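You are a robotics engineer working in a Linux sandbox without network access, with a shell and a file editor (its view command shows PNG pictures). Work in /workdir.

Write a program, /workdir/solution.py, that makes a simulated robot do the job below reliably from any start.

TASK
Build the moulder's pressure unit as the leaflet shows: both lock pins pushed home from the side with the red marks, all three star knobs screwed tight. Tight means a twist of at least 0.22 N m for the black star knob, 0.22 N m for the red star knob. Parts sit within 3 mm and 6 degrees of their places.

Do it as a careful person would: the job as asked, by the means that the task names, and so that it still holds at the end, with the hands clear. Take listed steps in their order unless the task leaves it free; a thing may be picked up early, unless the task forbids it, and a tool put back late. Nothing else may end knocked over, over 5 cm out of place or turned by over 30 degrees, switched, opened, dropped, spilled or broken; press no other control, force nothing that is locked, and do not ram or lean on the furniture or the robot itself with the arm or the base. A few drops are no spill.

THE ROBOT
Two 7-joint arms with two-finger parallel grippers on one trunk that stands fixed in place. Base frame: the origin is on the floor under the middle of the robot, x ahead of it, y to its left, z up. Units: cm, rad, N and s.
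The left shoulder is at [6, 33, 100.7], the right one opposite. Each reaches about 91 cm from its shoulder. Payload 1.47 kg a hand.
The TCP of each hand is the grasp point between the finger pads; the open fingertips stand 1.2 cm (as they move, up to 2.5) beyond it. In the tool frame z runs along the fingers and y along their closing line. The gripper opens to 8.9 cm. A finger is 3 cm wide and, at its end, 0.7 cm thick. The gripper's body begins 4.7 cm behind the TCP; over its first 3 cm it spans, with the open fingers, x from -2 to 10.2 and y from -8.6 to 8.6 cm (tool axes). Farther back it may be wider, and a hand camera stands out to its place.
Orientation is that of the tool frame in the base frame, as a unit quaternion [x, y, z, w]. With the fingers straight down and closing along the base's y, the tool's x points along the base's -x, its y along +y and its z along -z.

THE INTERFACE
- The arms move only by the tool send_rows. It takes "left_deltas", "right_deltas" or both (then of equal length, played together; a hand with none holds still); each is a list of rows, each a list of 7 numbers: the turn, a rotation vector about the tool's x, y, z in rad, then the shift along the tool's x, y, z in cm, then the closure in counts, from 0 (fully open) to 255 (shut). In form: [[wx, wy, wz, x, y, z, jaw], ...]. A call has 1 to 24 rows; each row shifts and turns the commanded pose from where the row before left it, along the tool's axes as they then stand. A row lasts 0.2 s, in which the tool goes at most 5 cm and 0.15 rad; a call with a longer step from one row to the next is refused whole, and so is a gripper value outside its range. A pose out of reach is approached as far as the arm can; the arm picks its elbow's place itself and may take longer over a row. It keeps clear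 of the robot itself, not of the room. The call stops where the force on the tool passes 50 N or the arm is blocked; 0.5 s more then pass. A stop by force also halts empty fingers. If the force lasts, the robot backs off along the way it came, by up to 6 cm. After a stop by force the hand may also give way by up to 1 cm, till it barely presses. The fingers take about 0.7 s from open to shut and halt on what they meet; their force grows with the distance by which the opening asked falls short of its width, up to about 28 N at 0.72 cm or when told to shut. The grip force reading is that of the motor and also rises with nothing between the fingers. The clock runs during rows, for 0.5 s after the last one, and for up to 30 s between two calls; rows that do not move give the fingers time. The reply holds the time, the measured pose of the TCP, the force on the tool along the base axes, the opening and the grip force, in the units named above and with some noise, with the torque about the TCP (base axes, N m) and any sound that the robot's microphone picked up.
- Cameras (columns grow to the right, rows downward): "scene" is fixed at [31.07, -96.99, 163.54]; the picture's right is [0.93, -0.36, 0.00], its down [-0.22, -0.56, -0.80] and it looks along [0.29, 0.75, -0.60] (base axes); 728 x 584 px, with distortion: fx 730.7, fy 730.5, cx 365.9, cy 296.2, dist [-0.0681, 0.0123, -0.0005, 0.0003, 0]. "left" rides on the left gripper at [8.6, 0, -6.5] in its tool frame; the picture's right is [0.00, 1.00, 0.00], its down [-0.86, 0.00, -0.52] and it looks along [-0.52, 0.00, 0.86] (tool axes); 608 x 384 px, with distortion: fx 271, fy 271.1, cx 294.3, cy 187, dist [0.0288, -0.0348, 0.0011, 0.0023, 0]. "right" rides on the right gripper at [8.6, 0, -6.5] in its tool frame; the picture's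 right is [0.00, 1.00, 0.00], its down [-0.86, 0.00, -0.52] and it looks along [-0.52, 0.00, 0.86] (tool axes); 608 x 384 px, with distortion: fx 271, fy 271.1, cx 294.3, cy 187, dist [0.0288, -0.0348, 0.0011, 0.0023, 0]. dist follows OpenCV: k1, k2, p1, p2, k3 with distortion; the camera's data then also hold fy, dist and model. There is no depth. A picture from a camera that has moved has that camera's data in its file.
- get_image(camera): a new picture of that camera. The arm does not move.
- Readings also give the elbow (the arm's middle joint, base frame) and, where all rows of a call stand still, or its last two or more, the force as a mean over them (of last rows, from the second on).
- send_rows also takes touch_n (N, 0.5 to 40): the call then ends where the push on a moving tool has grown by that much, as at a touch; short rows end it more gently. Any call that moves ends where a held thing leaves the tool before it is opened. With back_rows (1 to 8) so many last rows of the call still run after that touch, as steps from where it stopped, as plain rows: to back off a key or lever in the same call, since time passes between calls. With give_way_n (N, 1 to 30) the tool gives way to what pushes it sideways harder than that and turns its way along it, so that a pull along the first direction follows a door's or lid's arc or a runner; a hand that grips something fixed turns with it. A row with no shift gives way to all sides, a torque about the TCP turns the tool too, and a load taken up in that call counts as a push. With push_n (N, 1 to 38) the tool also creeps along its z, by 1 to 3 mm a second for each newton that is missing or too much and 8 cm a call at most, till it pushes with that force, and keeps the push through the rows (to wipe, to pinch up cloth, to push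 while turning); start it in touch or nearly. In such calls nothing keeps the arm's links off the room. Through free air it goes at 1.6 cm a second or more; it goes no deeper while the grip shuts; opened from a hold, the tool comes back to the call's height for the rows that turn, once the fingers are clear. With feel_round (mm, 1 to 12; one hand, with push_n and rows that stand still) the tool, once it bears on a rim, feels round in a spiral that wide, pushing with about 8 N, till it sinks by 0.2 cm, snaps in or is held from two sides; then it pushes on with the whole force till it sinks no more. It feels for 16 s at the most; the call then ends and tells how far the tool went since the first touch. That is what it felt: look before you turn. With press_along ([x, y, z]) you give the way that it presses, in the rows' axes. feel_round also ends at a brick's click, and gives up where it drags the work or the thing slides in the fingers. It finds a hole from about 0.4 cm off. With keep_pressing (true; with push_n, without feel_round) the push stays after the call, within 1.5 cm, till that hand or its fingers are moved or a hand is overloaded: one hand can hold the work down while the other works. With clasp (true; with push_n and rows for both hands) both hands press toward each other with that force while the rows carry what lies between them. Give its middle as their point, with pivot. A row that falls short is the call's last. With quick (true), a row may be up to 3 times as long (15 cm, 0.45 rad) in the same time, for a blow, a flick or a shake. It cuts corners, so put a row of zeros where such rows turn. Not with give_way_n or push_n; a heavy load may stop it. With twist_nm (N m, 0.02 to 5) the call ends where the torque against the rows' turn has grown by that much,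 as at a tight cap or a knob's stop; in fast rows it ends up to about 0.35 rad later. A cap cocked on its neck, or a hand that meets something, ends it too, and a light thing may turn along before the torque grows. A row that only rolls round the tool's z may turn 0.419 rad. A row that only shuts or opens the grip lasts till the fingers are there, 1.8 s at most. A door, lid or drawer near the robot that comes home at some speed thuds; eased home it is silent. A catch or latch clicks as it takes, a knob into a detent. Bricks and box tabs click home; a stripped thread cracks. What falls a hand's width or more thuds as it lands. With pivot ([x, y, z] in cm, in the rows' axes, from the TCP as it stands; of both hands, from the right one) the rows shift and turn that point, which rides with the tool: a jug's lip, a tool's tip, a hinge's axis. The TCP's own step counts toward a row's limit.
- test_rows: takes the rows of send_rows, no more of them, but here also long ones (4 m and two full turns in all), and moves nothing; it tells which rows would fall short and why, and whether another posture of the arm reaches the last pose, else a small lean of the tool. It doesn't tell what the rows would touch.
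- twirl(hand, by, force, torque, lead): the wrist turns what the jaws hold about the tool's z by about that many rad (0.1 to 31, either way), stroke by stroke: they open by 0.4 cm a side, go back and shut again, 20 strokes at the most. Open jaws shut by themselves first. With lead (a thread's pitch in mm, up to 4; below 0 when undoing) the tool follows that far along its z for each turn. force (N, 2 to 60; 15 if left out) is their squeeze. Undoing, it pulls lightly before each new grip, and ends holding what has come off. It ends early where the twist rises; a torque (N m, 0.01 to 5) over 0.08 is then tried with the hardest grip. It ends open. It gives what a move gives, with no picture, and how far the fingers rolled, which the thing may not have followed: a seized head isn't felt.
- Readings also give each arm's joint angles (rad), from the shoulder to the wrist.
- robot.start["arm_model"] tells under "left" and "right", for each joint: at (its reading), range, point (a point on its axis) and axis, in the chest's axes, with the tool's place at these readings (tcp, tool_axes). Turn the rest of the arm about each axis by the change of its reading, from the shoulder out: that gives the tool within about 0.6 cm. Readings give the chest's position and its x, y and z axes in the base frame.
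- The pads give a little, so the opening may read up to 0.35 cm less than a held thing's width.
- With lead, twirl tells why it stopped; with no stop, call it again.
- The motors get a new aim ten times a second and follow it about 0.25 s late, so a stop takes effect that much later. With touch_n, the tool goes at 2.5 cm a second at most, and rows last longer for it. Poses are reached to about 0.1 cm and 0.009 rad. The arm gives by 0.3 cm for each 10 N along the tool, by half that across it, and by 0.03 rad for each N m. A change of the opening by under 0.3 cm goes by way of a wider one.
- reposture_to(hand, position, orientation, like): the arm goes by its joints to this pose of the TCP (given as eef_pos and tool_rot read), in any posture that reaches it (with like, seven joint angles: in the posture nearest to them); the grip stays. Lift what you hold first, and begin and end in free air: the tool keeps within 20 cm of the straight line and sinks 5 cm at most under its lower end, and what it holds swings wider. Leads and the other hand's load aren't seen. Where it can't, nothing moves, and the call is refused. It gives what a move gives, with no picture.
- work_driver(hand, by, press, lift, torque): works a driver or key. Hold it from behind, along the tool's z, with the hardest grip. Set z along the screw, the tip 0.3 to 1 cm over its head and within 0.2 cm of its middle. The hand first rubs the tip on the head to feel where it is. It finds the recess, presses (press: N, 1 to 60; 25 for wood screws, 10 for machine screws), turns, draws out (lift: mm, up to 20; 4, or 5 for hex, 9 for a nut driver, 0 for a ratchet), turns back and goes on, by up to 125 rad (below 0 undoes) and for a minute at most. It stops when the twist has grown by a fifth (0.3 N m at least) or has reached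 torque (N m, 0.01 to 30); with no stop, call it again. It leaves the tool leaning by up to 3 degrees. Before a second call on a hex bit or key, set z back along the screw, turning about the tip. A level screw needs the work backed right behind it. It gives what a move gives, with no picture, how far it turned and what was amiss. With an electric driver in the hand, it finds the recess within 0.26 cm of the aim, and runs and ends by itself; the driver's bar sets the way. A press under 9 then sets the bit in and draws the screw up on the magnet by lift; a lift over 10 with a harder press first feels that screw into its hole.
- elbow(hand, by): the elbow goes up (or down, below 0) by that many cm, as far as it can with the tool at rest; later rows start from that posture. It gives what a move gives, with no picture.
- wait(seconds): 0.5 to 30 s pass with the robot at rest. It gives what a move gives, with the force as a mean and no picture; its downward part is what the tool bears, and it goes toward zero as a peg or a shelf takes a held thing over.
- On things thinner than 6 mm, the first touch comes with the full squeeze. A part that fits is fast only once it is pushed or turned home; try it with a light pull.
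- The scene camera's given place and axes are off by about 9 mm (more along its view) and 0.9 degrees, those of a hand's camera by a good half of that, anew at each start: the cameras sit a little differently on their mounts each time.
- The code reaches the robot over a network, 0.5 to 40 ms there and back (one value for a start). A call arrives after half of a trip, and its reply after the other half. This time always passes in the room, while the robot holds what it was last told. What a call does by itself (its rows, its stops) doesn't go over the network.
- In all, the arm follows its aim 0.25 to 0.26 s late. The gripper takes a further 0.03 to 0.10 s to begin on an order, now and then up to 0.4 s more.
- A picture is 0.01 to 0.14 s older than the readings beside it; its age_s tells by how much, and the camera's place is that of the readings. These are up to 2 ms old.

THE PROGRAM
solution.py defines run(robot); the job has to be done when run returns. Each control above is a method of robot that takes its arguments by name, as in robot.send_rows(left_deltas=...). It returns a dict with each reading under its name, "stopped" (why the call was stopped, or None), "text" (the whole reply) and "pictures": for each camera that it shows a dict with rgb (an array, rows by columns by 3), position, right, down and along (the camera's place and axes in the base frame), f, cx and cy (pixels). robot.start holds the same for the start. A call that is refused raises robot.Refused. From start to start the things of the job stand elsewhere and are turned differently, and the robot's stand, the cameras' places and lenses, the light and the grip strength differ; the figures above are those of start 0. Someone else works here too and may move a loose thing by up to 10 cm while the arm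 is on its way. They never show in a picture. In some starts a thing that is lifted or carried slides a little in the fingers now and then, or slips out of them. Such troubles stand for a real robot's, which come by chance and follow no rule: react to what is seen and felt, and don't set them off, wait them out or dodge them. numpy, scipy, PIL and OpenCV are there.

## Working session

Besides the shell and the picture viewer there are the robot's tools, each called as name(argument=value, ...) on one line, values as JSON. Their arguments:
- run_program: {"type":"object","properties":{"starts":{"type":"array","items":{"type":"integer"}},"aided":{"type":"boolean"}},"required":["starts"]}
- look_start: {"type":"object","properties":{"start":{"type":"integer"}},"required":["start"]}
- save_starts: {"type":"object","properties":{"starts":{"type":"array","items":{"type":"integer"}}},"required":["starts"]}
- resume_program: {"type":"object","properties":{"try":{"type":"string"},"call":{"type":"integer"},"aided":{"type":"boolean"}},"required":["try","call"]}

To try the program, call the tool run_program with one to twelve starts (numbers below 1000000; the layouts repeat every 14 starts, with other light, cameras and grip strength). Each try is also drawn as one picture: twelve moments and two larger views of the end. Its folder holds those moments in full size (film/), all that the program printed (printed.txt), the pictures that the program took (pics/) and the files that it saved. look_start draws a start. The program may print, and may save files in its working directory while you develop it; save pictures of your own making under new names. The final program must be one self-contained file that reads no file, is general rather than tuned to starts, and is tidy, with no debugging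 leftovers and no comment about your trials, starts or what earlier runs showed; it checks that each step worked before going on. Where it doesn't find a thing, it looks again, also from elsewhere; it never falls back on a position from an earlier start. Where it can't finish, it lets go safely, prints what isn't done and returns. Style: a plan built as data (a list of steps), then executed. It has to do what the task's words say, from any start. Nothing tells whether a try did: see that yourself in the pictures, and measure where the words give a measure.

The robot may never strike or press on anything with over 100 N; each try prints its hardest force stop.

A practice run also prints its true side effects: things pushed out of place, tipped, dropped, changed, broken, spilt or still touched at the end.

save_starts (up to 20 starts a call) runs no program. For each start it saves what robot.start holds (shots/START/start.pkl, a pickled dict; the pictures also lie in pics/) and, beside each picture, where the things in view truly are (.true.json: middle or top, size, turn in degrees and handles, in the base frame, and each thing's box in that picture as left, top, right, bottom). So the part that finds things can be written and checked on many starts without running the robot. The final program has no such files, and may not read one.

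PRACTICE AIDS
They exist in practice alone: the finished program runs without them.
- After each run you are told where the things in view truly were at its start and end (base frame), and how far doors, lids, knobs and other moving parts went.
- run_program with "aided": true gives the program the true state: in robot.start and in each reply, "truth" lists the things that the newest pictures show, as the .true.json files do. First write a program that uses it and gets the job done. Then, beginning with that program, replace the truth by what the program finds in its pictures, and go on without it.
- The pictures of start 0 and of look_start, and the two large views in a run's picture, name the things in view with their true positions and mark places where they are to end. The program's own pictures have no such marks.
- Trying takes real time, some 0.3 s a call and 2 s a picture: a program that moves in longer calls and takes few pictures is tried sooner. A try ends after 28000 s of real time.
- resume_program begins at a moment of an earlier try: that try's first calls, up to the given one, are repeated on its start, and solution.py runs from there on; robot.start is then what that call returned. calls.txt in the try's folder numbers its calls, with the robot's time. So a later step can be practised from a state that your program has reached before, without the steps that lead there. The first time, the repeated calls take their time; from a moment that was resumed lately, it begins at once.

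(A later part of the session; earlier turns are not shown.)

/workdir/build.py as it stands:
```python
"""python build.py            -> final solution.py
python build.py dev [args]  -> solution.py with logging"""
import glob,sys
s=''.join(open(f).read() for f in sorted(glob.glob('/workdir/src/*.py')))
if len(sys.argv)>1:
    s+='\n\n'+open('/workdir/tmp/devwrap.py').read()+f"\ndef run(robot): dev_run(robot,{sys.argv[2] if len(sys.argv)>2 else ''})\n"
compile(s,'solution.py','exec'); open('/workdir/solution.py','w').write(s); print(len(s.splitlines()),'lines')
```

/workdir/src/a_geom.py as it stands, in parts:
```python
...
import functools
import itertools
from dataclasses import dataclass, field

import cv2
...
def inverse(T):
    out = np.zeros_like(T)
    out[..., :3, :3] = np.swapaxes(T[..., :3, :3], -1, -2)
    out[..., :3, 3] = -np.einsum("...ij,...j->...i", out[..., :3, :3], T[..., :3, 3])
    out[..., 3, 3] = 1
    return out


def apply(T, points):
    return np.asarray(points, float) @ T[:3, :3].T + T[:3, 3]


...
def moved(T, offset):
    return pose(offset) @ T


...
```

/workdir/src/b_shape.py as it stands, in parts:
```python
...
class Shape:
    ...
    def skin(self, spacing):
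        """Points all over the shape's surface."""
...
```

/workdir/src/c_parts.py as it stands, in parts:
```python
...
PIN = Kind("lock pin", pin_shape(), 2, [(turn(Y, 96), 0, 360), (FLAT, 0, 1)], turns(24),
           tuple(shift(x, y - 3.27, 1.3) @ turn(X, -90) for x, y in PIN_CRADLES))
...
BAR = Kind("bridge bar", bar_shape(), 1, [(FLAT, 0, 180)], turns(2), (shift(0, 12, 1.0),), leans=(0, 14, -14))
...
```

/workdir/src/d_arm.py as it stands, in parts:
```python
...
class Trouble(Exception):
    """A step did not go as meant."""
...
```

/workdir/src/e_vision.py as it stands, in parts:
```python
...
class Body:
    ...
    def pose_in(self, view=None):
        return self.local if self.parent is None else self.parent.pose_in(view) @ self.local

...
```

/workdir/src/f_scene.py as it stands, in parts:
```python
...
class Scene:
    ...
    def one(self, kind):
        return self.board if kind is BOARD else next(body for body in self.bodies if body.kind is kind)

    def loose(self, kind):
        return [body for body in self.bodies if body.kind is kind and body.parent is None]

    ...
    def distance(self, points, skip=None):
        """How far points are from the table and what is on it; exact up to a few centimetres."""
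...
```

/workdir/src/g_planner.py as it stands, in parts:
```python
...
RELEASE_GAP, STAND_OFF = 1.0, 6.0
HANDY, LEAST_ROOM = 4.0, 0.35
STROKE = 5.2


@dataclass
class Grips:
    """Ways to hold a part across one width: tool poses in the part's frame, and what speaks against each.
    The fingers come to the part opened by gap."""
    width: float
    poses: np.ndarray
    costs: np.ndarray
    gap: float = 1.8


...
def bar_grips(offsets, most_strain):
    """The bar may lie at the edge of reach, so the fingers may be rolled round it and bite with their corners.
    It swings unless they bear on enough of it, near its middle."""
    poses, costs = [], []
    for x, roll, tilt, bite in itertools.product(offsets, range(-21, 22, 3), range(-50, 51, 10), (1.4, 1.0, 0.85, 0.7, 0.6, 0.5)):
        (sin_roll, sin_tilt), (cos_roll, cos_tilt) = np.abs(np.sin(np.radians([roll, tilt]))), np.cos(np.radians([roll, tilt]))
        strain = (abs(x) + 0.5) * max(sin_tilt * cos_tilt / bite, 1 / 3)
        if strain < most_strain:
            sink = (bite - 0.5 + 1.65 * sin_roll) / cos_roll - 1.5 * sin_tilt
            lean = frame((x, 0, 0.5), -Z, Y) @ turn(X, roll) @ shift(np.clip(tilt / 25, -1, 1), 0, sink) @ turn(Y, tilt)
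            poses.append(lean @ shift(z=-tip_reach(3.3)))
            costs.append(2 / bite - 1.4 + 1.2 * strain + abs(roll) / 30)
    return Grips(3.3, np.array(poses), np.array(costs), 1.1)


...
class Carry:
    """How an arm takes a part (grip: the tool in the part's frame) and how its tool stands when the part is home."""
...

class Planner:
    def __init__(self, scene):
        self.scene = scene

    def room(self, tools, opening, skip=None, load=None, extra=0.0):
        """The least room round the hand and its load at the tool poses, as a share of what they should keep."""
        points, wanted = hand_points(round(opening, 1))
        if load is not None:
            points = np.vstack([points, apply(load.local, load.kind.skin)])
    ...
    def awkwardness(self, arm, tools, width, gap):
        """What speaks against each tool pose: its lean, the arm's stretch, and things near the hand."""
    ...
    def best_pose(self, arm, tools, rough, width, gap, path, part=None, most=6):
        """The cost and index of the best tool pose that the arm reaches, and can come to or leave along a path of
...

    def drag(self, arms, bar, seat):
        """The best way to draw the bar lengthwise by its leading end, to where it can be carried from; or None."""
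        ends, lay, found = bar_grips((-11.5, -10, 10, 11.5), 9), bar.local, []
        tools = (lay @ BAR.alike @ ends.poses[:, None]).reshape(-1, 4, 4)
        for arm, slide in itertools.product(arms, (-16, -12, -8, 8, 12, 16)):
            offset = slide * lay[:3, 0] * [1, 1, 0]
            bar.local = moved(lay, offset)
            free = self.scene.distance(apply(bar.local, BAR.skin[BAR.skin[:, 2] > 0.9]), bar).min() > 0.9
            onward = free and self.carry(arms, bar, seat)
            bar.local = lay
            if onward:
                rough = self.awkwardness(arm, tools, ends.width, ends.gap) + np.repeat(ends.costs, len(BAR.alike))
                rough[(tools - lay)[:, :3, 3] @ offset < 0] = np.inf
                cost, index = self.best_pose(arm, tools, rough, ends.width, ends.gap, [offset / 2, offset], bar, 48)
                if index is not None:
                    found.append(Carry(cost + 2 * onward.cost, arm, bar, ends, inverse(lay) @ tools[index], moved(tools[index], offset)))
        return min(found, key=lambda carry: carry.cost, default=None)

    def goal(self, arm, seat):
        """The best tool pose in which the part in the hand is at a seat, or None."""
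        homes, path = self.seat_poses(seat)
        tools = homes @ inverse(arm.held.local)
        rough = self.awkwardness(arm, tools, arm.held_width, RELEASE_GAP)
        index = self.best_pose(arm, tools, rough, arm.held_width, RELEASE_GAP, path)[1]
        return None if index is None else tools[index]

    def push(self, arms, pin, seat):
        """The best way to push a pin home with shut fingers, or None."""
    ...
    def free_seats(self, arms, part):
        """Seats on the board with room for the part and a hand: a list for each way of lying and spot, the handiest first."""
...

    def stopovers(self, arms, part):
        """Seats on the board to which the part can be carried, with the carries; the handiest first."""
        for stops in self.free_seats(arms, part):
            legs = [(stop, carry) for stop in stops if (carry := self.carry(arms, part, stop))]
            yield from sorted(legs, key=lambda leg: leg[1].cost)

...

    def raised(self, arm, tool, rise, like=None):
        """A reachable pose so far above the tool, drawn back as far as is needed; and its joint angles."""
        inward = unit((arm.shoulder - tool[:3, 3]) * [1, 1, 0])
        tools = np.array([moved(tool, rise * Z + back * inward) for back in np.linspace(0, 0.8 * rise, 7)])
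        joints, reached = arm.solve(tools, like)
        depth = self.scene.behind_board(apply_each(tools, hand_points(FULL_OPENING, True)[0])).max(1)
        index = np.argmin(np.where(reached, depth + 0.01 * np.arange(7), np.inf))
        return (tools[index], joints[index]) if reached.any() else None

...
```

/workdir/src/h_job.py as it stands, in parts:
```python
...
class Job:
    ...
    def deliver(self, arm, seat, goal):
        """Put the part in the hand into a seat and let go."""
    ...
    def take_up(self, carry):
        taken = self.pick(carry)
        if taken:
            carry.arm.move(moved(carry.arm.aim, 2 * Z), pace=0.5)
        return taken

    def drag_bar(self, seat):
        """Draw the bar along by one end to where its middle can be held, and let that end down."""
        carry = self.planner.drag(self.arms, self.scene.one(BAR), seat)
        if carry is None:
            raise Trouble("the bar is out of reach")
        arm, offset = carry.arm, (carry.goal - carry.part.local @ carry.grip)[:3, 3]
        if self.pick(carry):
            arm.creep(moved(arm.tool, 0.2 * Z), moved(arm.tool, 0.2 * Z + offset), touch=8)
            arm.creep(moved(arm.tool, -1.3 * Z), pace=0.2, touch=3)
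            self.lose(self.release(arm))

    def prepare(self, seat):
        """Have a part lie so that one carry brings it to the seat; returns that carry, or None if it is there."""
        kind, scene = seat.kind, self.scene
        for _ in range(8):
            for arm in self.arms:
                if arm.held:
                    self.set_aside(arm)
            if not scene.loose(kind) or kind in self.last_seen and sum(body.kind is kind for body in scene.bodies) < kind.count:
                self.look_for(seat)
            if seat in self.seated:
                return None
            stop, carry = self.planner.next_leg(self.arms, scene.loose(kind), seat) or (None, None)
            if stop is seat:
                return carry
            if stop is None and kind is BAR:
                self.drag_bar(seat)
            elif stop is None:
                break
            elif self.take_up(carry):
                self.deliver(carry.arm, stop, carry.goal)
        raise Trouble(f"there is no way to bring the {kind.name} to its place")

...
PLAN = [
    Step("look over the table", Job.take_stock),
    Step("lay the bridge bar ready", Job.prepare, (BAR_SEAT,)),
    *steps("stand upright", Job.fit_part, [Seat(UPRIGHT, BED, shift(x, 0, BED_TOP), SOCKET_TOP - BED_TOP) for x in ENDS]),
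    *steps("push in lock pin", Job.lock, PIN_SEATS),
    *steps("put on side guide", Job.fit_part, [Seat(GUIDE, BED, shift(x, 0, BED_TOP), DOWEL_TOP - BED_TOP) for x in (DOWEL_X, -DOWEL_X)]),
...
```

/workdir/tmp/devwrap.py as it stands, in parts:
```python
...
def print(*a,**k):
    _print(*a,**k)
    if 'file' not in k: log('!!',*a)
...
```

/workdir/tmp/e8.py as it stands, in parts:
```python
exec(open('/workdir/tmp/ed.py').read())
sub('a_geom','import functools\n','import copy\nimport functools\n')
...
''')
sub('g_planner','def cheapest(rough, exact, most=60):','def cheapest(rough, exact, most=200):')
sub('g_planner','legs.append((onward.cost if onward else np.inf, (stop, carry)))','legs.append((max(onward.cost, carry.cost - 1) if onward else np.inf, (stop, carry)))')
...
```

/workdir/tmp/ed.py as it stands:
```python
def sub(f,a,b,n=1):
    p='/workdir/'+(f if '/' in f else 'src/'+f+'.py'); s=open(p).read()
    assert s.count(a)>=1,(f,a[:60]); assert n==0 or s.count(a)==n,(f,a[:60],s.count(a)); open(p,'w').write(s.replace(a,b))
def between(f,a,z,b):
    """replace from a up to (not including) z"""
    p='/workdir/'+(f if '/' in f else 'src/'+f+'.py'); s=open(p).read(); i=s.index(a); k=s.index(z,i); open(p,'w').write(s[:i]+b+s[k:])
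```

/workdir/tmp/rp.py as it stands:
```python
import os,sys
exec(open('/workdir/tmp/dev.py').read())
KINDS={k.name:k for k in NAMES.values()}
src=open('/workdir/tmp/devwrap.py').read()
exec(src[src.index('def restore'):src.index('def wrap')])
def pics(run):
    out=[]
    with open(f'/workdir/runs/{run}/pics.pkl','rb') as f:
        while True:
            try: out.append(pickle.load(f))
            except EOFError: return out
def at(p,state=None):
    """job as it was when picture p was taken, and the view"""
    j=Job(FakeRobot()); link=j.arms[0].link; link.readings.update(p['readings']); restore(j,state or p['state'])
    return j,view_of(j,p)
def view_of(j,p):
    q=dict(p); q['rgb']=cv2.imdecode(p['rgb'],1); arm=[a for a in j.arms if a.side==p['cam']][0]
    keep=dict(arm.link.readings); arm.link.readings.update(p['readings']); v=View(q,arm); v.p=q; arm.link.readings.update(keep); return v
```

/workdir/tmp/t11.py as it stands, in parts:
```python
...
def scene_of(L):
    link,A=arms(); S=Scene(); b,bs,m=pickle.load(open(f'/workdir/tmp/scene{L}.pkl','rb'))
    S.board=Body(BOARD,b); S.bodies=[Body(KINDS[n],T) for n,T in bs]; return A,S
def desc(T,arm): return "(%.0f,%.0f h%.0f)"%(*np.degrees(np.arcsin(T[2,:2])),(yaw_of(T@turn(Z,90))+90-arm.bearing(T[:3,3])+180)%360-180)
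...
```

```bash
cd /workdir && export OMP_NUM_THREADS=1 OPENBLAS_NUM_THREADS=1 && cat > tmp/e9.py <<'E'
exec(open('/workdir/tmp/ed.py').read())
sub('g_planner','2 / bite - 1.4 + 1.2','2 / bite - 2.4 + 1.2')
between('g_planner','    def drag(self','    def goal(self','')
between('g_planner','    def stopovers(self','    def raised(self','''    def onward_cost(self, arms, part, lay, seat):
        """What the carry to a seat would cost if the part lay otherwise."""
        lay, part.local = part.local, lay
        carry = self.carry(arms, part, seat)
        part.local = lay
        return carry.cost if carry else np.inf

    def drags(self, arms, bar, seat):
        """Legs that draw the bar lengthwise by its leading end, to where its middle is easier to hold."""
        ends, top = bar_grips((-11.5, -10, 10, 11.5), 9), BAR.skin[BAR.skin[:, 2] > 0.9]
        tools = (bar.local @ BAR.alike @ ends.poses[:, None]).reshape(-1, 4, 4)
        for arm, slide in itertools.product(arms, (-16, -12, -8, 8, 12, 16)):
            offset = slide * bar.local[:3, 0] * [1, 1, 0]
            if self.scene.distance(apply(bar.local, top) + offset, bar).min() > 0.9:
                rough = self.awkwardness(arm, tools, ends.width, ends.gap) + np.repeat(ends.costs, len(BAR.alike))
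                rough[(tools - bar.local)[:, :3, 3] @ offset < 0] = np.inf
                cost, index = self.best_pose(arm, tools, rough, ends.width, ends.gap, [offset / 2, offset], bar, 48)
                if index is not None:
                    onward = self.onward_cost(arms, bar, moved(bar.local, offset - 0.3 * Z), seat)
                    carry = Carry(cost, arm, bar, ends, inverse(bar.local) @ tools[index], moved(tools[index], offset))
                    yield Leg(onward + 0.2 * cost - 1.5, None, carry)

    def stopovers(self, arms, part, seat):
        """Legs that carry a part to a free spot, to be taken anew from there; the handiest first."""
        for stops in self.free_seats(arms, part):
            carries = {stop: carry for stop in stops if (carry := self.carry(arms, part, stop))}
            for stop, carry in sorted(carries.items(), key=lambda item: item[1].cost):
                yield Leg(max(self.onward_cost(arms, part, self.scene.board.local @ stop.home, seat), carry.cost - 1), stop, carry)

    def next_leg(self, arms, parts, seat):
        """The best next leg for one of the parts on its way to a seat."""
        direct = min(filter(None, (self.carry(arms, part, seat) for part in parts)), key=COST, default=None)
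        part, best = (direct.part, Leg(direct.cost - 1.5, seat, direct)) if direct else (parts[0], Leg(np.inf, None, None))
        if best.cost > HANDY and part.kind is BAR:
            best = min([best, *self.drags(arms, part, seat)], key=COST)
        detours = itertools.islice(self.stopovers(arms, part, seat), 16)
        while best.cost > HANDY + 0.5 * (best.stop is not seat) and (leg := next(detours, None)):
            best = min(best, leg, key=COST) if best.carry else leg
        if best.carry is None:
            raise Trouble(f"there is no way to take the {part.kind.name}")
        return best

''')
sub('g_planner','HANDY, LEAST_ROOM = 4.0, 0.35\n','HANDY, LEAST_ROOM = 2.5, 0.35\nCOST = operator.attrgetter("cost")\n')
sub('a_geom','import itertools\n','import itertools\nimport operator\n')
sub('g_planner','key=lambda carry: carry.cost','key=COST')
sub('g_planner','''class Planner:''','''@dataclass
class Leg:
    """A carry on a part's way, to its own seat or to a stopover; with no stop, the part is dragged."""
    cost: float
    stop: Seat
    carry: Carry


class Planner:''')
between('h_job','    def drag_bar(self','        arm, offset','''    def drag(self, carry):
        """Draw a part along by one end, and let that end down."""
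''')
between('h_job','            stop, carry = self.planner.next_leg','        raise Trouble(f"there is no way to bring','''            leg = self.planner.next_leg(self.arms, scene.loose(kind), seat)
            if leg.stop is seat:
                return leg.carry
            if leg.stop is None:
                self.drag(leg.carry)
            elif self.take_up(leg.carry):
                self.deliver(leg.carry.arm, leg.stop, leg.carry.goal)
''')
E
python tmp/e9.py
cat > tmp/t25.py <<'E'
exec(open('/workdir/tmp/t11.py').read().split('def cdesc')[0])
def cd(c): return f"{c.arm.side[0]}{c.cost:.1f}{desc(c.part.pose_in()@c.grip,c.arm)}"
for L in eval(sys.argv[1]):
    A,S=scene_of(L); P=Planner(S); AR=list(A.values()); o=f"L{L} "; t0=time.time()
    for st in PLAN[1:16]:
        seat=st.arguments[0]
        for k in range(4):
            leg=P.next_leg(AR,S.loose(seat.kind),seat); c=leg.carry
            if leg.stop is seat: break
            o+=f"[{'drag' if leg.stop is None else 'via'} {seat.kind.name[-4:]} {leg.cost:.1f} {cd(c)} {(c.goal-c.part.local@c.grip)[:2,3].round()}] "
            c.part.local=moved(c.goal@inverse(c.grip),-.3*Z) if leg.stop is None else S.board.local@leg.stop.home
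        if st is PLAN[1]: continue
        o+=(seat.kind.name.split()[-1][:3]+':'+cd(c)+' ')*int(c.cost>2.2 or seat.kind is BAR)
        c.part.parent=S.one(seat.host); c.part.local=seat.home
        if seat.kind is PIN and not P.push(AR,c.part,seat): o+='push NONE '
    for st in PLAN[16:]:
        seat=st.arguments[0]; p=[b for b in S.bodies if b.local is seat.home][0]
        if not P.push(AR,p,seat): o+='late push NONE '
    print(o,'%.0fs'%(time.time()-t0),flush=True)
E
python tmp/t25.py 'range(0,7)' > tmp/o1.txt 2>&1 & python tmp/t25.py 'range(7,14)' > tmp/o2.txt 2>&1; wait; cat tmp/o1.txt tmp/o2.txt
```

```text
L0 pin:l2.7(1,-15 h-133) pin:r2.8(1,0 h174) bar:l2.9(29,-13 h-73) late push NONE  30s
L1 [drag  bar 2.6 l6.4(10,-12 h-76) [ 0. 16.]] bar:l2.8(20,-9 h-81)  39s
L2 [drag  bar 2.2 l6.3(10,-12 h-76) [ 0. 16.]] bar:l2.4(20,-9 h-81)  24s
L3 [drag  bar 3.6 l12.8(29,-13 h-77) [ 0. 16.]] pin:l4.2(47,15 h52) sle:l4.5(60,0 h54) bar:l2.6(20,-10 h-81)  87s
L4 bar:l2.9(19,-13 h-73)  25s
L5 pin:l3.1(0,-15 h-134) [drag  bar 2.0 l5.5(20,-10 h-80) [ 0. 16.]] bar:l2.4(20,-10 h-84)  19s
L6 bar:l2.4(20,-12 h-76)  23s
L7 [drag  bar 2.1 l5.5(19,-10 h-75) [-0. 16.]] bar:l2.5(19,-10 h-79) [via knob 5.5 r6.5(60,-0 h4) [-21. -11.]] kno:r3.5(-20,0 h84)  76s
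L8 bar:l2.7(20,-13 h-73) [via knob 3.9 r4.9(70,0 h57) [-11.  13.]] kno:r3.5(-20,0 h-95)  89s
L9 bar:l3.1(29,-13 h-73)  22s
L10 [drag  bar 2.1 l5.6(10,-9 h-84) [ 0. 12.]] bar:l2.5(20,-9 h-85)  39s
L11 pin:l2.2(40,-0 h50) gui:l2.2(10,-11 h-93) bar:l3.8(29,-14 h-74)  20s
L12 bar:l3.8(20,-12 h-73)  22s
L13 [drag  bar 2.3 l6.4(10,-12 h-76) [ 0. 16.]] bar:l2.5(20,-9 h-81)  28s
```

```bash
cd /workdir && python build.py dev
```

```text
2043 lines
```

run_program(starts=[31,29,30,38,36,34], aided=true)

```text
start 31: the program ran to its end; ended at 1078 s after 654 calls; force stops 0; side effects: none; picture: runs/018_start31/film.png
truly, at the start (base frame, cm): moulder bed middle [66.5, 7.3, 77.0], turned -180.0 degrees; side guide middle [66.5, 36.5, 76.1], turned -90.0 degrees; bridge upright middle [59.5, -14.5, 80.2], turned -90.0 degrees; lock pin middle [60.9, -27.0, 76.3], turned -90.0 degrees; nylon washer middle [80.5, -15.5, 75.9], turned -90.0 degrees; side guide middle [59.7, 47.5, 75.8], turned -173.0 degrees; bridge upright middle [59.5, -21.0, 80.2], turned -90.0 degrees; lock pin middle [60.9, -32.0, 76.3], turned -90.0 degrees; nylon washer middle [80.5, -22.0, 75.9], turned -90.0 degrees; pressure plate middle [68.2, 26.3, 79.2], turned 17.0 degrees; gap sleeve middle [50.9, -29.0, 74.9], turned -92.0 degrees; bridge bar middle [81.5, 4.5, 76.5], turned -90.0 degrees; black star knob middle [68.9, -6.9, 76.3], turned 131.0 degrees; black star knob middle [60.1, -6.8, 76.3], turned -4.0 degrees; red star knob middle [72.7, -20.1, 76.3], turned -85.0 degrees; blue parts board middle [69.5, 4.5, 75.2], turned -90.0 degrees
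truly, at the end (base frame, cm): moulder bed middle [66.5, 7.3, 77.0], turned -180.0 degrees; side guide middle [60.5, 7.2, 77.4], turned 180.0 degrees; bridge upright middle [56.5, 7.1, 81.5], turned -1.0 degrees; lock pin middle [56.5, 7.5, 77.6], turned 179.0 degrees; nylon washer middle [56.6, 7.1, 85.0], turned -104.0 degrees; side guide middle [72.6, 7.2, 77.4], turned 0.0 degrees; bridge upright middle [76.5, 7.3, 81.5], turned -1.0 degrees; lock pin middle [76.5, 7.6, 77.6], turned -180.0 degrees; nylon washer middle [76.5, 7.2, 85.0], turned -90.0 degrees; pressure plate middle [66.5, 7.1, 82.1], turned -1.0 degrees; gap sleeve middle [66.6, 7.1, 82.7], turned 164.0 degrees; bridge bar middle [66.6, 7.1, 84.3], turned 1.0 degrees; black star knob middle [56.5, 7.1, 86.6], turned 130.0 degrees; black star knob middle [76.5, 7.3, 86.6], turned -10.0 degrees; red star knob middle [66.5, 7.1, 86.1], turned -84.0 degrees

start 29: the program ran to its end; ended at 1103 s after 681 calls; force stops 0; side effects: none; picture: runs/018_start29/film.png
truly, at the start (base frame, cm): moulder bed middle [65.4, 4.5, 77.0], turned -90.0 degrees; side guide middle [76.9, 24.7, 76.1], turned 10.0 degrees; bridge upright middle [59.5, -14.5, 80.2], turned -90.0 degrees; lock pin middle [60.9, -27.0, 76.3], turned -90.0 degrees; nylon washer middle [80.5, -15.5, 75.9], turned -90.0 degrees; side guide middle [63.3, 51.4, 75.1], turned -119.0 degrees; bridge upright middle [59.5, -21.0, 80.2], turned -90.0 degrees; lock pin middle [60.9, -32.0, 76.3], turned -90.0 degrees; nylon washer middle [80.5, -22.0, 75.9], turned -90.0 degrees; pressure plate middle [63.5, 26.0, 79.2], turned -90.0 degrees; gap sleeve middle [83.4, -28.9, 76.1], turned -44.0 degrees;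 bridge bar middle [81.5, 4.5, 76.5], turned -90.0 degrees; black star knob middle [59.5, -40.3, 75.3], turned 138.0 degrees; black star knob middle [75.1, -28.9, 76.3], turned 120.0 degrees; red star knob middle [74.0, -15.7, 76.3], turned 90.0 degrees; blue parts board middle [69.5, 4.5, 75.2], turned -90.0 degrees
truly, at the end (base frame, cm): moulder bed middle [65.4, 4.5, 77.0], turned -90.0 degrees; side guide middle [65.6, 10.5, 77.4], turned 89.0 degrees; bridge upright middle [65.5, -5.5, 81.5], turned -92.0 degrees; lock pin middle [65.1, 14.5, 77.6], turned -90.0 degrees; nylon washer middle [65.5, 14.5, 85.0], turned -60.0 degrees; side guide middle [65.6, -1.5, 77.4], turned -90.0 degrees; bridge upright middle [65.5, 14.5, 81.5], turned -92.0 degrees; lock pin middle [65.1, -5.5, 77.6], turned -90.0 degrees; nylon washer middle [65.5, -5.5, 85.0], turned -75.0 degrees; pressure plate middle [65.5, 4.5, 82.1], turned -91.0 degrees; bridge bar middle [65.6, 4.6, 84.3], turned -90.0 degrees; black star knob middle [65.5, 14.5, 86.6], turned 158.0 degrees; black star knob middle [65.5, -5.5, 86.6], turned -180.0 degrees; red star knob middle [65.5, 4.5, 86.1], turned 57.0 degrees
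put on side guide 1: the fingers missed the side guide

start 30: the program ran to its end; ended at 489 s after 272 calls; force stops 0; side effects: none; picture: runs/018_start30/film.png
truly, at the start (base frame, cm): moulder bed middle [65.3, 6.5, 77.0], turned -65.0 degrees; side guide middle [61.3, 31.5, 76.1], turned 72.0 degrees; bridge upright middle [59.5, -14.5, 80.2], turned -90.0 degrees; lock pin middle [60.9, -27.0, 76.3], turned -90.0 degrees; nylon washer middle [80.5, -15.5, 75.9], turned -90.0 degrees; side guide middle [76.8, 35.1, 76.1], turned 171.0 degrees; bridge upright middle [59.5, -21.0, 80.2], turned -90.0 degrees; lock pin middle [60.9, -32.0, 76.3], turned -90.0 degrees; nylon washer middle [80.5, -22.0, 75.9], turned -90.0 degrees; pressure plate middle [59.9, 48.0, 78.9], turned 47.0 degrees; gap sleeve middle [54.0, -37.7, 75.1], turned 175.0 degrees; bridge bar middle [81.5, 4.5, 76.5], turned -90.0 degrees; black star knob middle [71.6, -36.9, 75.7], turned -58.0 degrees; black star knob middle [69.5, -43.6, 75.3], turned -154.0 degrees; red star knob middle [74.2, -27.0, 76.3], turned 149.0 degrees; blue parts board middle [69.5, 4.5, 75.2], turned -90.0 degrees
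truly, at the end (base frame, cm): moulder bed middle [65.3, 6.5, 77.0], turned -65.0 degrees; side guide middle [61.3, 31.5, 76.1], turned 72.0 degrees; lock pin middle [60.9, -27.0, 76.3], turned -90.0 degrees; nylon washer middle [80.5, -15.5, 75.9], turned -90.0 degrees; side guide middle [76.8, 35.1, 76.1], turned 171.0 degrees; bridge upright middle [62.3, 13.2, 81.5], turned -67.0 degrees; lock pin middle [60.9, -32.0, 76.3], turned -90.0 degrees; nylon washer middle [80.5, -22.0, 75.9], turned -90.0 degrees; pressure plate middle [59.9, 48.0, 78.9], turned 47.0 degrees; gap sleeve middle [54.0, -37.7, 75.1], turned 175.0 degrees; bridge bar middle [81.4, 20.4, 76.1], turned -91.0 degrees; black star knob middle [71.6, -36.9, 75.7], turned -58.0 degrees; black star knob middle [69.5, -43.6, 75.3], turned -154.0 degrees; red star knob middle [74.2, -27.0, 76.3], turned 149.0 degrees
stand upright 2: the right arm did not get through: stopped (right hand): the held thing left the tool; the commanded pose is now the measured one
stand upright 2: a upright is nowhere to be seen
stand upright 2: a upright is nowhere to be seen
stand upright 2: a upright is nowhere to be seen
stand upright 2: a upright is nowhere to be seen
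Not done stand upright 2

start 38: the program ran to its end; ended at 1051 s after 662 calls; force stops 0; side effects: none; picture: runs/018_start38/film.png
truly, at the start (base frame, cm): moulder bed middle [70.4, 10.9, 77.0], turned -91.0 degrees; side guide middle [54.5, 35.6, 76.1], turned 171.0 degrees; bridge upright middle [59.5, -4.5, 80.2], turned -90.0 degrees; lock pin middle [60.9, -17.0, 76.3], turned -90.0 degrees; nylon washer middle [80.5, -5.5, 75.9], turned -90.0 degrees; side guide middle [59.2, 54.7, 76.1], turned 30.0 degrees; bridge upright middle [59.5, -11.0, 80.2], turned -90.0 degrees; lock pin middle [60.9, -22.0, 76.3], turned -90.0 degrees; nylon washer middle [80.5, -12.0, 75.9], turned -90.0 degrees; pressure plate middle [68.7, 32.5, 79.2], turned 103.0 degrees; gap sleeve middle [84.7, -0.2, 76.1], turned 106.0 degrees; bridge bar middle [81.5, 14.5, 76.5], turned -90.0 degrees; black star knob middle [53.1, -24.8, 76.3], turned 114.0 degrees; black star knob middle [56.5, 7.1, 76.3], turned -44.0 degrees; red star knob middle [72.5, -26.7, 75.7], turned 70.0 degrees; blue parts board middle [69.5, 14.5, 75.2], turned -90.0 degrees
truly, at the end (base frame, cm): moulder bed middle [70.4, 10.9, 77.0], turned -91.0 degrees; side guide middle [70.6, 16.9, 77.4], turned 88.0 degrees; bridge upright middle [70.8, 20.9, 81.5], turned -93.0 degrees; lock pin middle [69.4, 20.9, 77.6], turned -91.0 degrees; nylon washer middle [70.3, 1.0, 85.0], turned -48.0 degrees; side guide middle [70.3, 4.9, 77.4], turned 88.0 degrees; bridge upright middle [70.3, 0.9, 81.5], turned -93.0 degrees; lock pin middle [69.9, 1.0, 77.6], turned -92.0 degrees; nylon washer middle [70.7, 20.9, 85.0], turned -91.0 degrees; pressure plate middle [70.6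, 10.9, 82.1], turned 87.0 degrees; bridge bar middle [70.6, 10.9, 84.3], turned -91.0 degrees; black star knob middle [70.8, 20.9, 86.6], turned 119.0 degrees; black star knob middle [70.3, 0.9, 86.6], turned -72.0 degrees; red star knob middle [70.6, 10.9, 86.1], turned 168.0 degrees

start 36: the program ran to its end; ended at 624 s after 377 calls; force stops 0; side effects: none; picture: runs/018_start36/film.png
truly, at the start (base frame, cm): moulder bed middle [65.1, 8.9, 77.0], turned -90.0 degrees; side guide middle [73.5, 46.6, 76.1], turned 153.0 degrees; bridge upright middle [59.1, -10.1, 80.2], turned -90.0 degrees; lock pin middle [60.4, -22.6, 76.3], turned -90.0 degrees; nylon washer middle [80.1, -11.2, 75.9], turned -90.0 degrees; side guide middle [60.6, 51.9, 75.8], turned 149.0 degrees; bridge upright middle [59.0, -16.6, 80.2], turned -90.0 degrees; lock pin middle [60.4, -27.6, 76.3], turned -90.0 degrees; nylon washer middle [80.0, -17.7, 75.9], turned -90.0 degrees; pressure plate middle [74.8, 30.7, 79.2], turned -104.0 degrees; gap sleeve middle [66.3, -22.6, 76.1], turned -159.0 degrees; bridge bar middle [81.2, 8.8, 76.5], turned -90.0 degrees; black star knob middle [71.9, -20.8, 76.3], turned 122.0 degrees; black star knob middle [67.3, -28.6, 76.3], turned 143.0 degrees; red star knob middle [81.1, -36.3, 75.3], turned -99.0 degrees
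truly, at the end (base frame, cm): moulder bed middle [65.1, 8.9, 77.0], turned -90.0 degrees; side guide middle [65.2, 2.9, 77.4], turned 90.0 degrees; bridge upright middle [65.3, 18.9, 81.5], turned -90.0 degrees; lock pin middle [64.0, 18.9, 77.6], turned -90.0 degrees; nylon washer middle [65.1, -1.2, 85.0], turned -74.0 degrees; side guide middle [65.3, 14.9, 77.4], turned 90.0 degrees; bridge upright middle [65.2, -1.1, 81.5], turned -91.0 degrees; lock pin middle [64.8, -1.1, 77.6], turned -90.0 degrees; nylon washer middle [75.2, -0.6, 75.2], turned 90.0 degrees; pressure plate middle [65.3, 9.0, 82.1], turned -90.0 degrees; bridge bar middle [65.2, 9.0, 84.3], turned -91.0 degrees
put on washer 1: the right arm did not get through: stopped (right hand): the held thing left the tool; the commanded pose is now the measured one
put on washer 2: there is no way to take the washer
put on washer 2: there is no way to take the washer
put on washer 2: there is no way to take the washer
put on washer 2: there is no way to take the washer
put on washer 2: there is no way to take the washer
Not done put on washer 2

start 34: the program ran to its end; ended at 234 s after 129 calls; force stops 0; side effects: none; picture: runs/018_start34/film.png
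truly, at the start (base frame, cm): moulder bed middle [65.8, 18.1, 77.0], turned -96.0 degrees; side guide middle [53.5, 25.8, 76.1], turned -2.0 degrees; bridge upright middle [59.5, -4.5, 80.2], turned -90.0 degrees; lock pin middle [60.9, -17.0, 76.3], turned -90.0 degrees; nylon washer middle [80.5, -5.5, 75.9], turned -90.0 degrees; side guide middle [58.3, 47.4, 76.1], turned -80.0 degrees; bridge upright middle [59.5, -11.0, 80.2], turned -90.0 degrees; lock pin middle [60.9, -22.0, 76.3], turned -90.0 degrees; nylon washer middle [80.5, -12.0, 75.9], turned -90.0 degrees; pressure plate middle [71.7, 40.6, 79.2], turned 90.0 degrees; gap sleeve middle [85.1, -27.3, 75.1], turned 104.0 degrees; bridge bar middle [81.5, 14.5, 76.5], turned -90.0 degrees; black star knob middle [54.2, -9.5, 76.3], turned -172.0 degrees; black star knob middle [51.8, -1.0, 75.7], turned 160.0 degrees; red star knob middle [73.7, -31.3, 75.3], turned 114.0 degrees; blue parts board middle [69.5, 14.5, 75.2], turned -90.0 degrees
truly, at the end (base frame, cm): moulder bed middle [65.8, 18.1, 77.0], turned -96.0 degrees; side guide middle [53.5, 25.8, 76.1], turned -2.0 degrees; bridge upright middle [64.8, 8.2, 81.5], turned -96.0 degrees; lock pin middle [60.9, -17.0, 76.3], turned -90.0 degrees; nylon washer middle [80.5, -5.5, 75.9], turned -90.0 degrees; side guide middle [58.3, 47.4, 76.1], turned -80.0 degrees; bridge upright middle [77.6, 21.1, 77.6], turned -73.0 degrees; lock pin middle [60.9, -22.0, 76.3], turned -90.0 degrees; nylon washer middle [80.5, -12.0, 75.9], turned -90.0 degrees; pressure plate middle [71.7, 40.6, 79.2], turned 90.0 degrees; gap sleeve middle [85.1, -27.3, 75.1], turned 104.0 degrees; bridge bar middle [81.5, 14.5, 76.5], turned -90.0 degrees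; black star knob middle [54.2, -9.5, 76.3], turned -172.0 degrees; black star knob middle [51.8, -1.0, 75.7], turned 160.0 degrees; red star knob middle [73.7, -31.3, 75.3], turned 114.0 degrees
stand upright 2: the left hand met something on its way
stand upright 2: there is no way to take the upright
stand upright 2: there is no way to take the upright
stand upright 2: there is no way to take the upright
stand upright 2: there is no way to take the upright
Not done stand upright 2
```

```bash
cd /workdir; echo "--38"; sed -n '/== 5 /,/== 6 /p;/== 16 /,$p' runs/018_start38/log.txt | cut -c1-150 | grep -v 'unit #'; echo "--36"; sed -n '/== 5 /,/== 6 /p' runs/018_start36/log.txt | cut -c1-150 | grep -v 'unit #'
```

```text
--38
[152 230s] == 5 push in lock pin 2 real 313
[152 230s]  pick lock pin left 1.5 at [ 58.22 -16.99  76.35] (29,-0 h44) (30,0 h10)
[158 241s]   search lock pin #35 0.86 (array([ 58.24, -16.99,  76.37]), 'err[-0.01 -0.04  0.04] t90/90')
[161 246s]    shut 1.4 before [-0.02  0.02  0.01] after [-0.23 -0.08 -0.1  -0.04  0.    0.05] F [-0.4  0.3  0.4]
[161 246s]   picked 1.4
[170 263s]   held #37 0.72 d[-0.04 -0.02 -0.06] r[ 0.5  3.8 -0.8] err[-0.1  -0.    0.02] t86/91 open 1.4
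[176 270s]   held #39 0.73 d[-0.2  -0.    0.19] r[ 0.   0.2 -0.1] err[-0.18 -0.04 -0.21] t90/87 open 1.4
[178 274s]   press_in True off [-0.09 -0.04 -0.04] F [-0.8  0.5 -1.8] M [0.02 0.02 0.  ]
[182 278s]   placed #40 0.84 d[ 0.02  0.04 -0.22] r[-3.   0.  -0.1] err[-0.03  0.03 -0.19] t93/94
[182 278s]   inspect out 1.65
[189 289s]    touch 8 short [-0.26 -0.01  0.13] F [-0.2  0.6  2. ]
[192 292s]   placed #42 0.48 d[-0.01  0.18  0.04] r[-0.3  0.  -0. ] err[ 1.18 -0.    0.08] t90/94
[192 292s]   inspect out -0.18
[192 292s] == 6 put on side guide 1 real 381
[653 1032s] == 16 check lock pin 1 real 1597
[656 1040s]   placed #97 0.85 d[-0.02 -0.05 -0.01] r[-0.1  0.  -0.2] err[-0.01  0.02  0.03] t90/90
[656 1040s]   inspect out 0.05
[656 1040s] == 17 check lock pin 2 real 1604
[659 1044s]   placed #98 0.82 d[0.04 0.18 0.  ] r[0.  0.  0.1] err[ 1.21 -0.    0.05] t90/94
[659 1044s]   inspect out -0.18
[662 1051s] end real 1613
--36
[142 234s] == 5 push in lock pin 2 real 316
[142 234s]  pick lock pin right 1.6 at [ 57.74 -22.56  76.36] (30,-0 h-13) (30,0 h-44)
[148 244s]   search lock pin #32 0.89 (array([ 57.76, -22.56,  76.37]), 'err[ 0.01 -0.    0.05] t90/90')
[151 249s]    shut 1.42 before [0.11 0.03 0.03] after [-0.06 -0.04  0.31  0.03  0.01 -0.02] F [-0.4 -0.7  0.1]
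[151 249s]   picked 1.42
[160 264s]   held #34 0.74 d[-0.    0.03 -0.  ] r[-0.1  0.1  0.1] err[ 0.05 -0.07  0.06] t90/90 open 1.42
[162 268s]   press_in True off [-0.02 -0.06  0.1 ] F [ 0.5 -0.4 -0.3] M [ 0.01 -0.02  0.03]
[166 272s]   placed #35 0.79 d[ 0.07  0.   -0.  ] r[0.1 0.  0. ] err[-0.02 -0.04  0.07] t90/94
[166 272s]   inspect out 1.70
[173 286s]    touch 8 short [-0.32 -0.05  0.11] F [ 0.1 -0.2  1.2]
[176 289s]   placed #37 0.58 d[-0.    0.2   0.03] r[ 0.2 -0.  -0. ] err[ 1.19 -0.04  0.1 ] t90/94
[176 289s]   inspect out -0.20
[176 289s] == 6 put on side guide 1 real 372
```

```bash
cd /workdir && echo "--30"; sed -n '/== 3 /,$p' runs/018_start30/log.txt | cut -c1-160 | grep -v 'unit #' | head -16; echo "--34"; sed -n '/== 3 /,$p' runs/018_start34/log.txt | cut -c1-160 | grep -v 'unit #' | head -24; echo "--36"; sed -n '/== 11 /,$p' runs/018_start36/log.txt | cut -c1-160 | grep -v 'unit #' | head -30
```

```text
--30
[110 188s] == 3 stand upright 2 real 290
[110 188s]  pick upright right 0.0 at [ 59.42 -20.88  74.95] (19,-0 h-13) (20,0 h-17)
[117 198s]   search upright #26 0.86 (array([ 59.39, -20.98,  74.95]), 'err[-0.05  0.02 -0.  ] t1/0 y-0.4')
[120 204s]    shut 1.78 before [-0.13  0.07  0.16] after [-0.04  0.17  0.25 -0.1   0.08  0.14] F [ 0.1 -0.2  1.1]
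[120 204s]   picked 1.78
[123 209s]    stop: stopped (right hand): the held thing left the tool; the commanded pose is now the measured one
[123 209s] !! stand upright 2: the right arm did not get through: stopped (right hand): the held thing left the tool; the commanded pose is now the measured one
[125 211s]    stop: stopped in row 1 (right hand): the held thing left the tool; the commanded pose is now the measured one
[135 227s]   search upright #29 0.20 (array([50.26, 12.85, 76.13]), 'err[-12.3   -5.52  -6.23] t100/0 y-26.0')
[147 247s]   search upright #33 0.22 (array([85.51, 18.2 , 76.36]), 'err[28.31  5.43 -6.29] t103/0 y73.4')
[161 270s]   search upright #37 0.25 (array([ 38.61, -26.71,  74.88]), 'err[-25.76 -23.78  -6.61] t90/0 y-27.9')
[161 270s] !! stand upright 2: a upright is nowhere to be seen
[172 294s]   search upright #40 0.23 (array([52.04,  8.9 , 75.28]), 'err[-9.77 -4.34 -0.99] t5/0 y-2.1')
[184 313s]   search upright #44 0.22 (array([95.11, 58.74, 73.99]), 'err[32.81 45.53 -2.26] t0/0 y9.3')
[197 334s]   search upright #48 0.27 (array([ 51.11, -45.49,  73.99]), 'err[-18.48 -42.99  -2.26] t0/0 y63.4')
[197 334s] !! stand upright 2: a upright is nowhere to be seen
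--34
[72 112s] == 3 stand upright 2 real 158
[72 112s]  pick upright left 0.0 at [ 59.51 -11.01  74.99] (20,0 h40) (20,0 h-2)
[79 124s]   search upright #19 0.94 (array([ 59.42, -10.99,  74.95]), 'err[-0.04 -0.02 -0.  ] t1/0 y0.1')
[82 129s]    shut 1.83 before [-0.02 -0.19 -0.15] after [-0.16 -0.18  0.32 -0.05 -0.16 -0.15] F [-0.7 -1.3  0.1]
[82 129s]   picked 1.83
[85 136s]    SOUND  0.0002, 0.0], [-0.0002, 1.0, 0.0], [0.0, 0.0, 1.0]] heard: thud
[86 136s]    stop: stopped in row 1 (left hand): the held thing left the tool; the commanded pose is now the measured one
[86 136s]    touch 6 short [0.   0.01 3.09] F [-0.9  0.8  0. ]
[86 136s] !! stand upright 2: the left hand met something on its way
[97 152s]   search upright #22 0.29 (array([51.22, 17.67, 76.16]), 'err[-13.99   4.31  -6.22] t100/0 y-3.8')
[109 175s]   search upright #26 0.39 (array([107.69, -14.66,  76.14]), 'err[ 25.03 -34.64  -2.35] t100/93 y60.3')
[123 198s]   search upright #30 0.48 (array([ 49.6 , -10.81,  75.35]), 'err[-15.34 -13.8   -6.7 ] t96/0 y-54.5')
[123 198s] !! stand upright 2: there is no way to take the upright
[124 212s] !! stand upright 2: there is no way to take the upright
[125 218s] !! stand upright 2: there is no way to take the upright
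[126 224s] !! stand upright 2: there is no way to take the upright
[126 224s] !! Not done stand upright 2
[129 234s] end real 313
--36
[325 513s] == 11 put on washer 1 real 658
[325 513s]  pick washer right 0.7 at [ 80.07 -17.74  75.72] (20,0 h3) (20,0 h2)
[331 525s]   search washer #63 0.91 (array([ 80.08, -17.75,  75.77]), 'err[ 0.08 -0.04  0.12] t0/0')
[334 530s]    shut 2.52 before [-0.08  0.1   0.01] after [ 0.    0.02 -0.49 -0.04  0.08 -0.06] F [-0.1  0.2  0.2]
[334 530s]   picked 2.52
[337 534s]    stop: stopped (right hand): the held thing left the tool; the commanded pose is now the measured one
[337 534s] !! put on washer 1: the right arm did not get through: stopped (right hand): the held thing left the tool; the commanded pose is now the measured one
[348 550s]   search washer #66 0.87 (array([75.25, -0.66, 75.  ]), 'err[ 0.05 -0.06  0.05] t0/180')
[348 550s]  pick washer right 0.7 at [ 80.1  -11.25  75.71] (20,0 h-2) (20,0 h2)
[353 559s]   search washer #67 0.91 (array([ 80.14, -11.22,  75.77]), 'err[ 0.04 -0.02  0.12] t0/0')
[356 564s]    shut 2.53 before [ 0.15 -0.09 -0.04] after [-0.22 -0.19  0.1   0.12 -0.1  -0.01] F [ 0.2  0.5 -0.7]
[356 564s]   picked 2.53
[364 573s]   held #69 0.71 d[-0.02 -0.   -0.01] r[-0.1  0.1 -0.1] err[-0.   -0.01  0.07] t0/2 open 2.53
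[366 577s]   press_in True off [ 0.   -0.15  0.09] F [-0.4  0.6 -0.3] M [ 0.03  0.   -0.01]
[370 580s]   placed #70 0.95 d[0.05 0.04 0.23] r[-3.7 -1.6 -0. ] err[0.07 0.03 0.21] t4/0
[370 580s]   inspect out 0.23
[370 580s] == 12 put on washer 2 real 743
[370 580s] !! put on washer 2: there is no way to take the washer
[371 589s] !! put on washer 2: there is no way to take the washer
[372 597s] !! put on washer 2: there is no way to take the washer
[373 604s] !! put on washer 2: there is no way to take the washer
[374 612s] !! put on washer 2: there is no way to take the washer
[374 612s] !! Not done put on washer 2
[377 624s] end real 800
```

```bash
cd /workdir && export OMP_NUM_THREADS=1 OPENBLAS_NUM_THREADS=1 && cat tmp/show.py; python tmp/show.py 018_start38 40 41 42 98
```

```text
exec(open('/workdir/tmp/rp.py').read())
P=pics(sys.argv[1]); ims=[]
for n in sys.argv[2:]:
    raw=n.endswith('r'); nxt=n.endswith('n'); n=int(n.rstrip('rn')); j,v=at(P[n],P[n+1]['state'] if nxt else None)
    im=cv2.resize(np.clip(v.image,0,255).astype(np.uint8)[...,::-1],None,fx=1.5,fy=1.5,interpolation=cv2.INTER_CUBIC); s=1.5
    if not raw:
      for b in j.scene.bodies:
        for u in v.edges(b,j.scene.bodies)[1]: cv2.circle(im,tuple(np.round(((u+.5)*s-.5)*16).astype(int)),12,(0,255,255),-1,cv2.LINE_AA,4)
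    cv2.putText(im,f'#{n}',(5,20),0,0.7,(255,255,255),2); ims.append(im)
sheet(ims,min(2,len(ims)))
```

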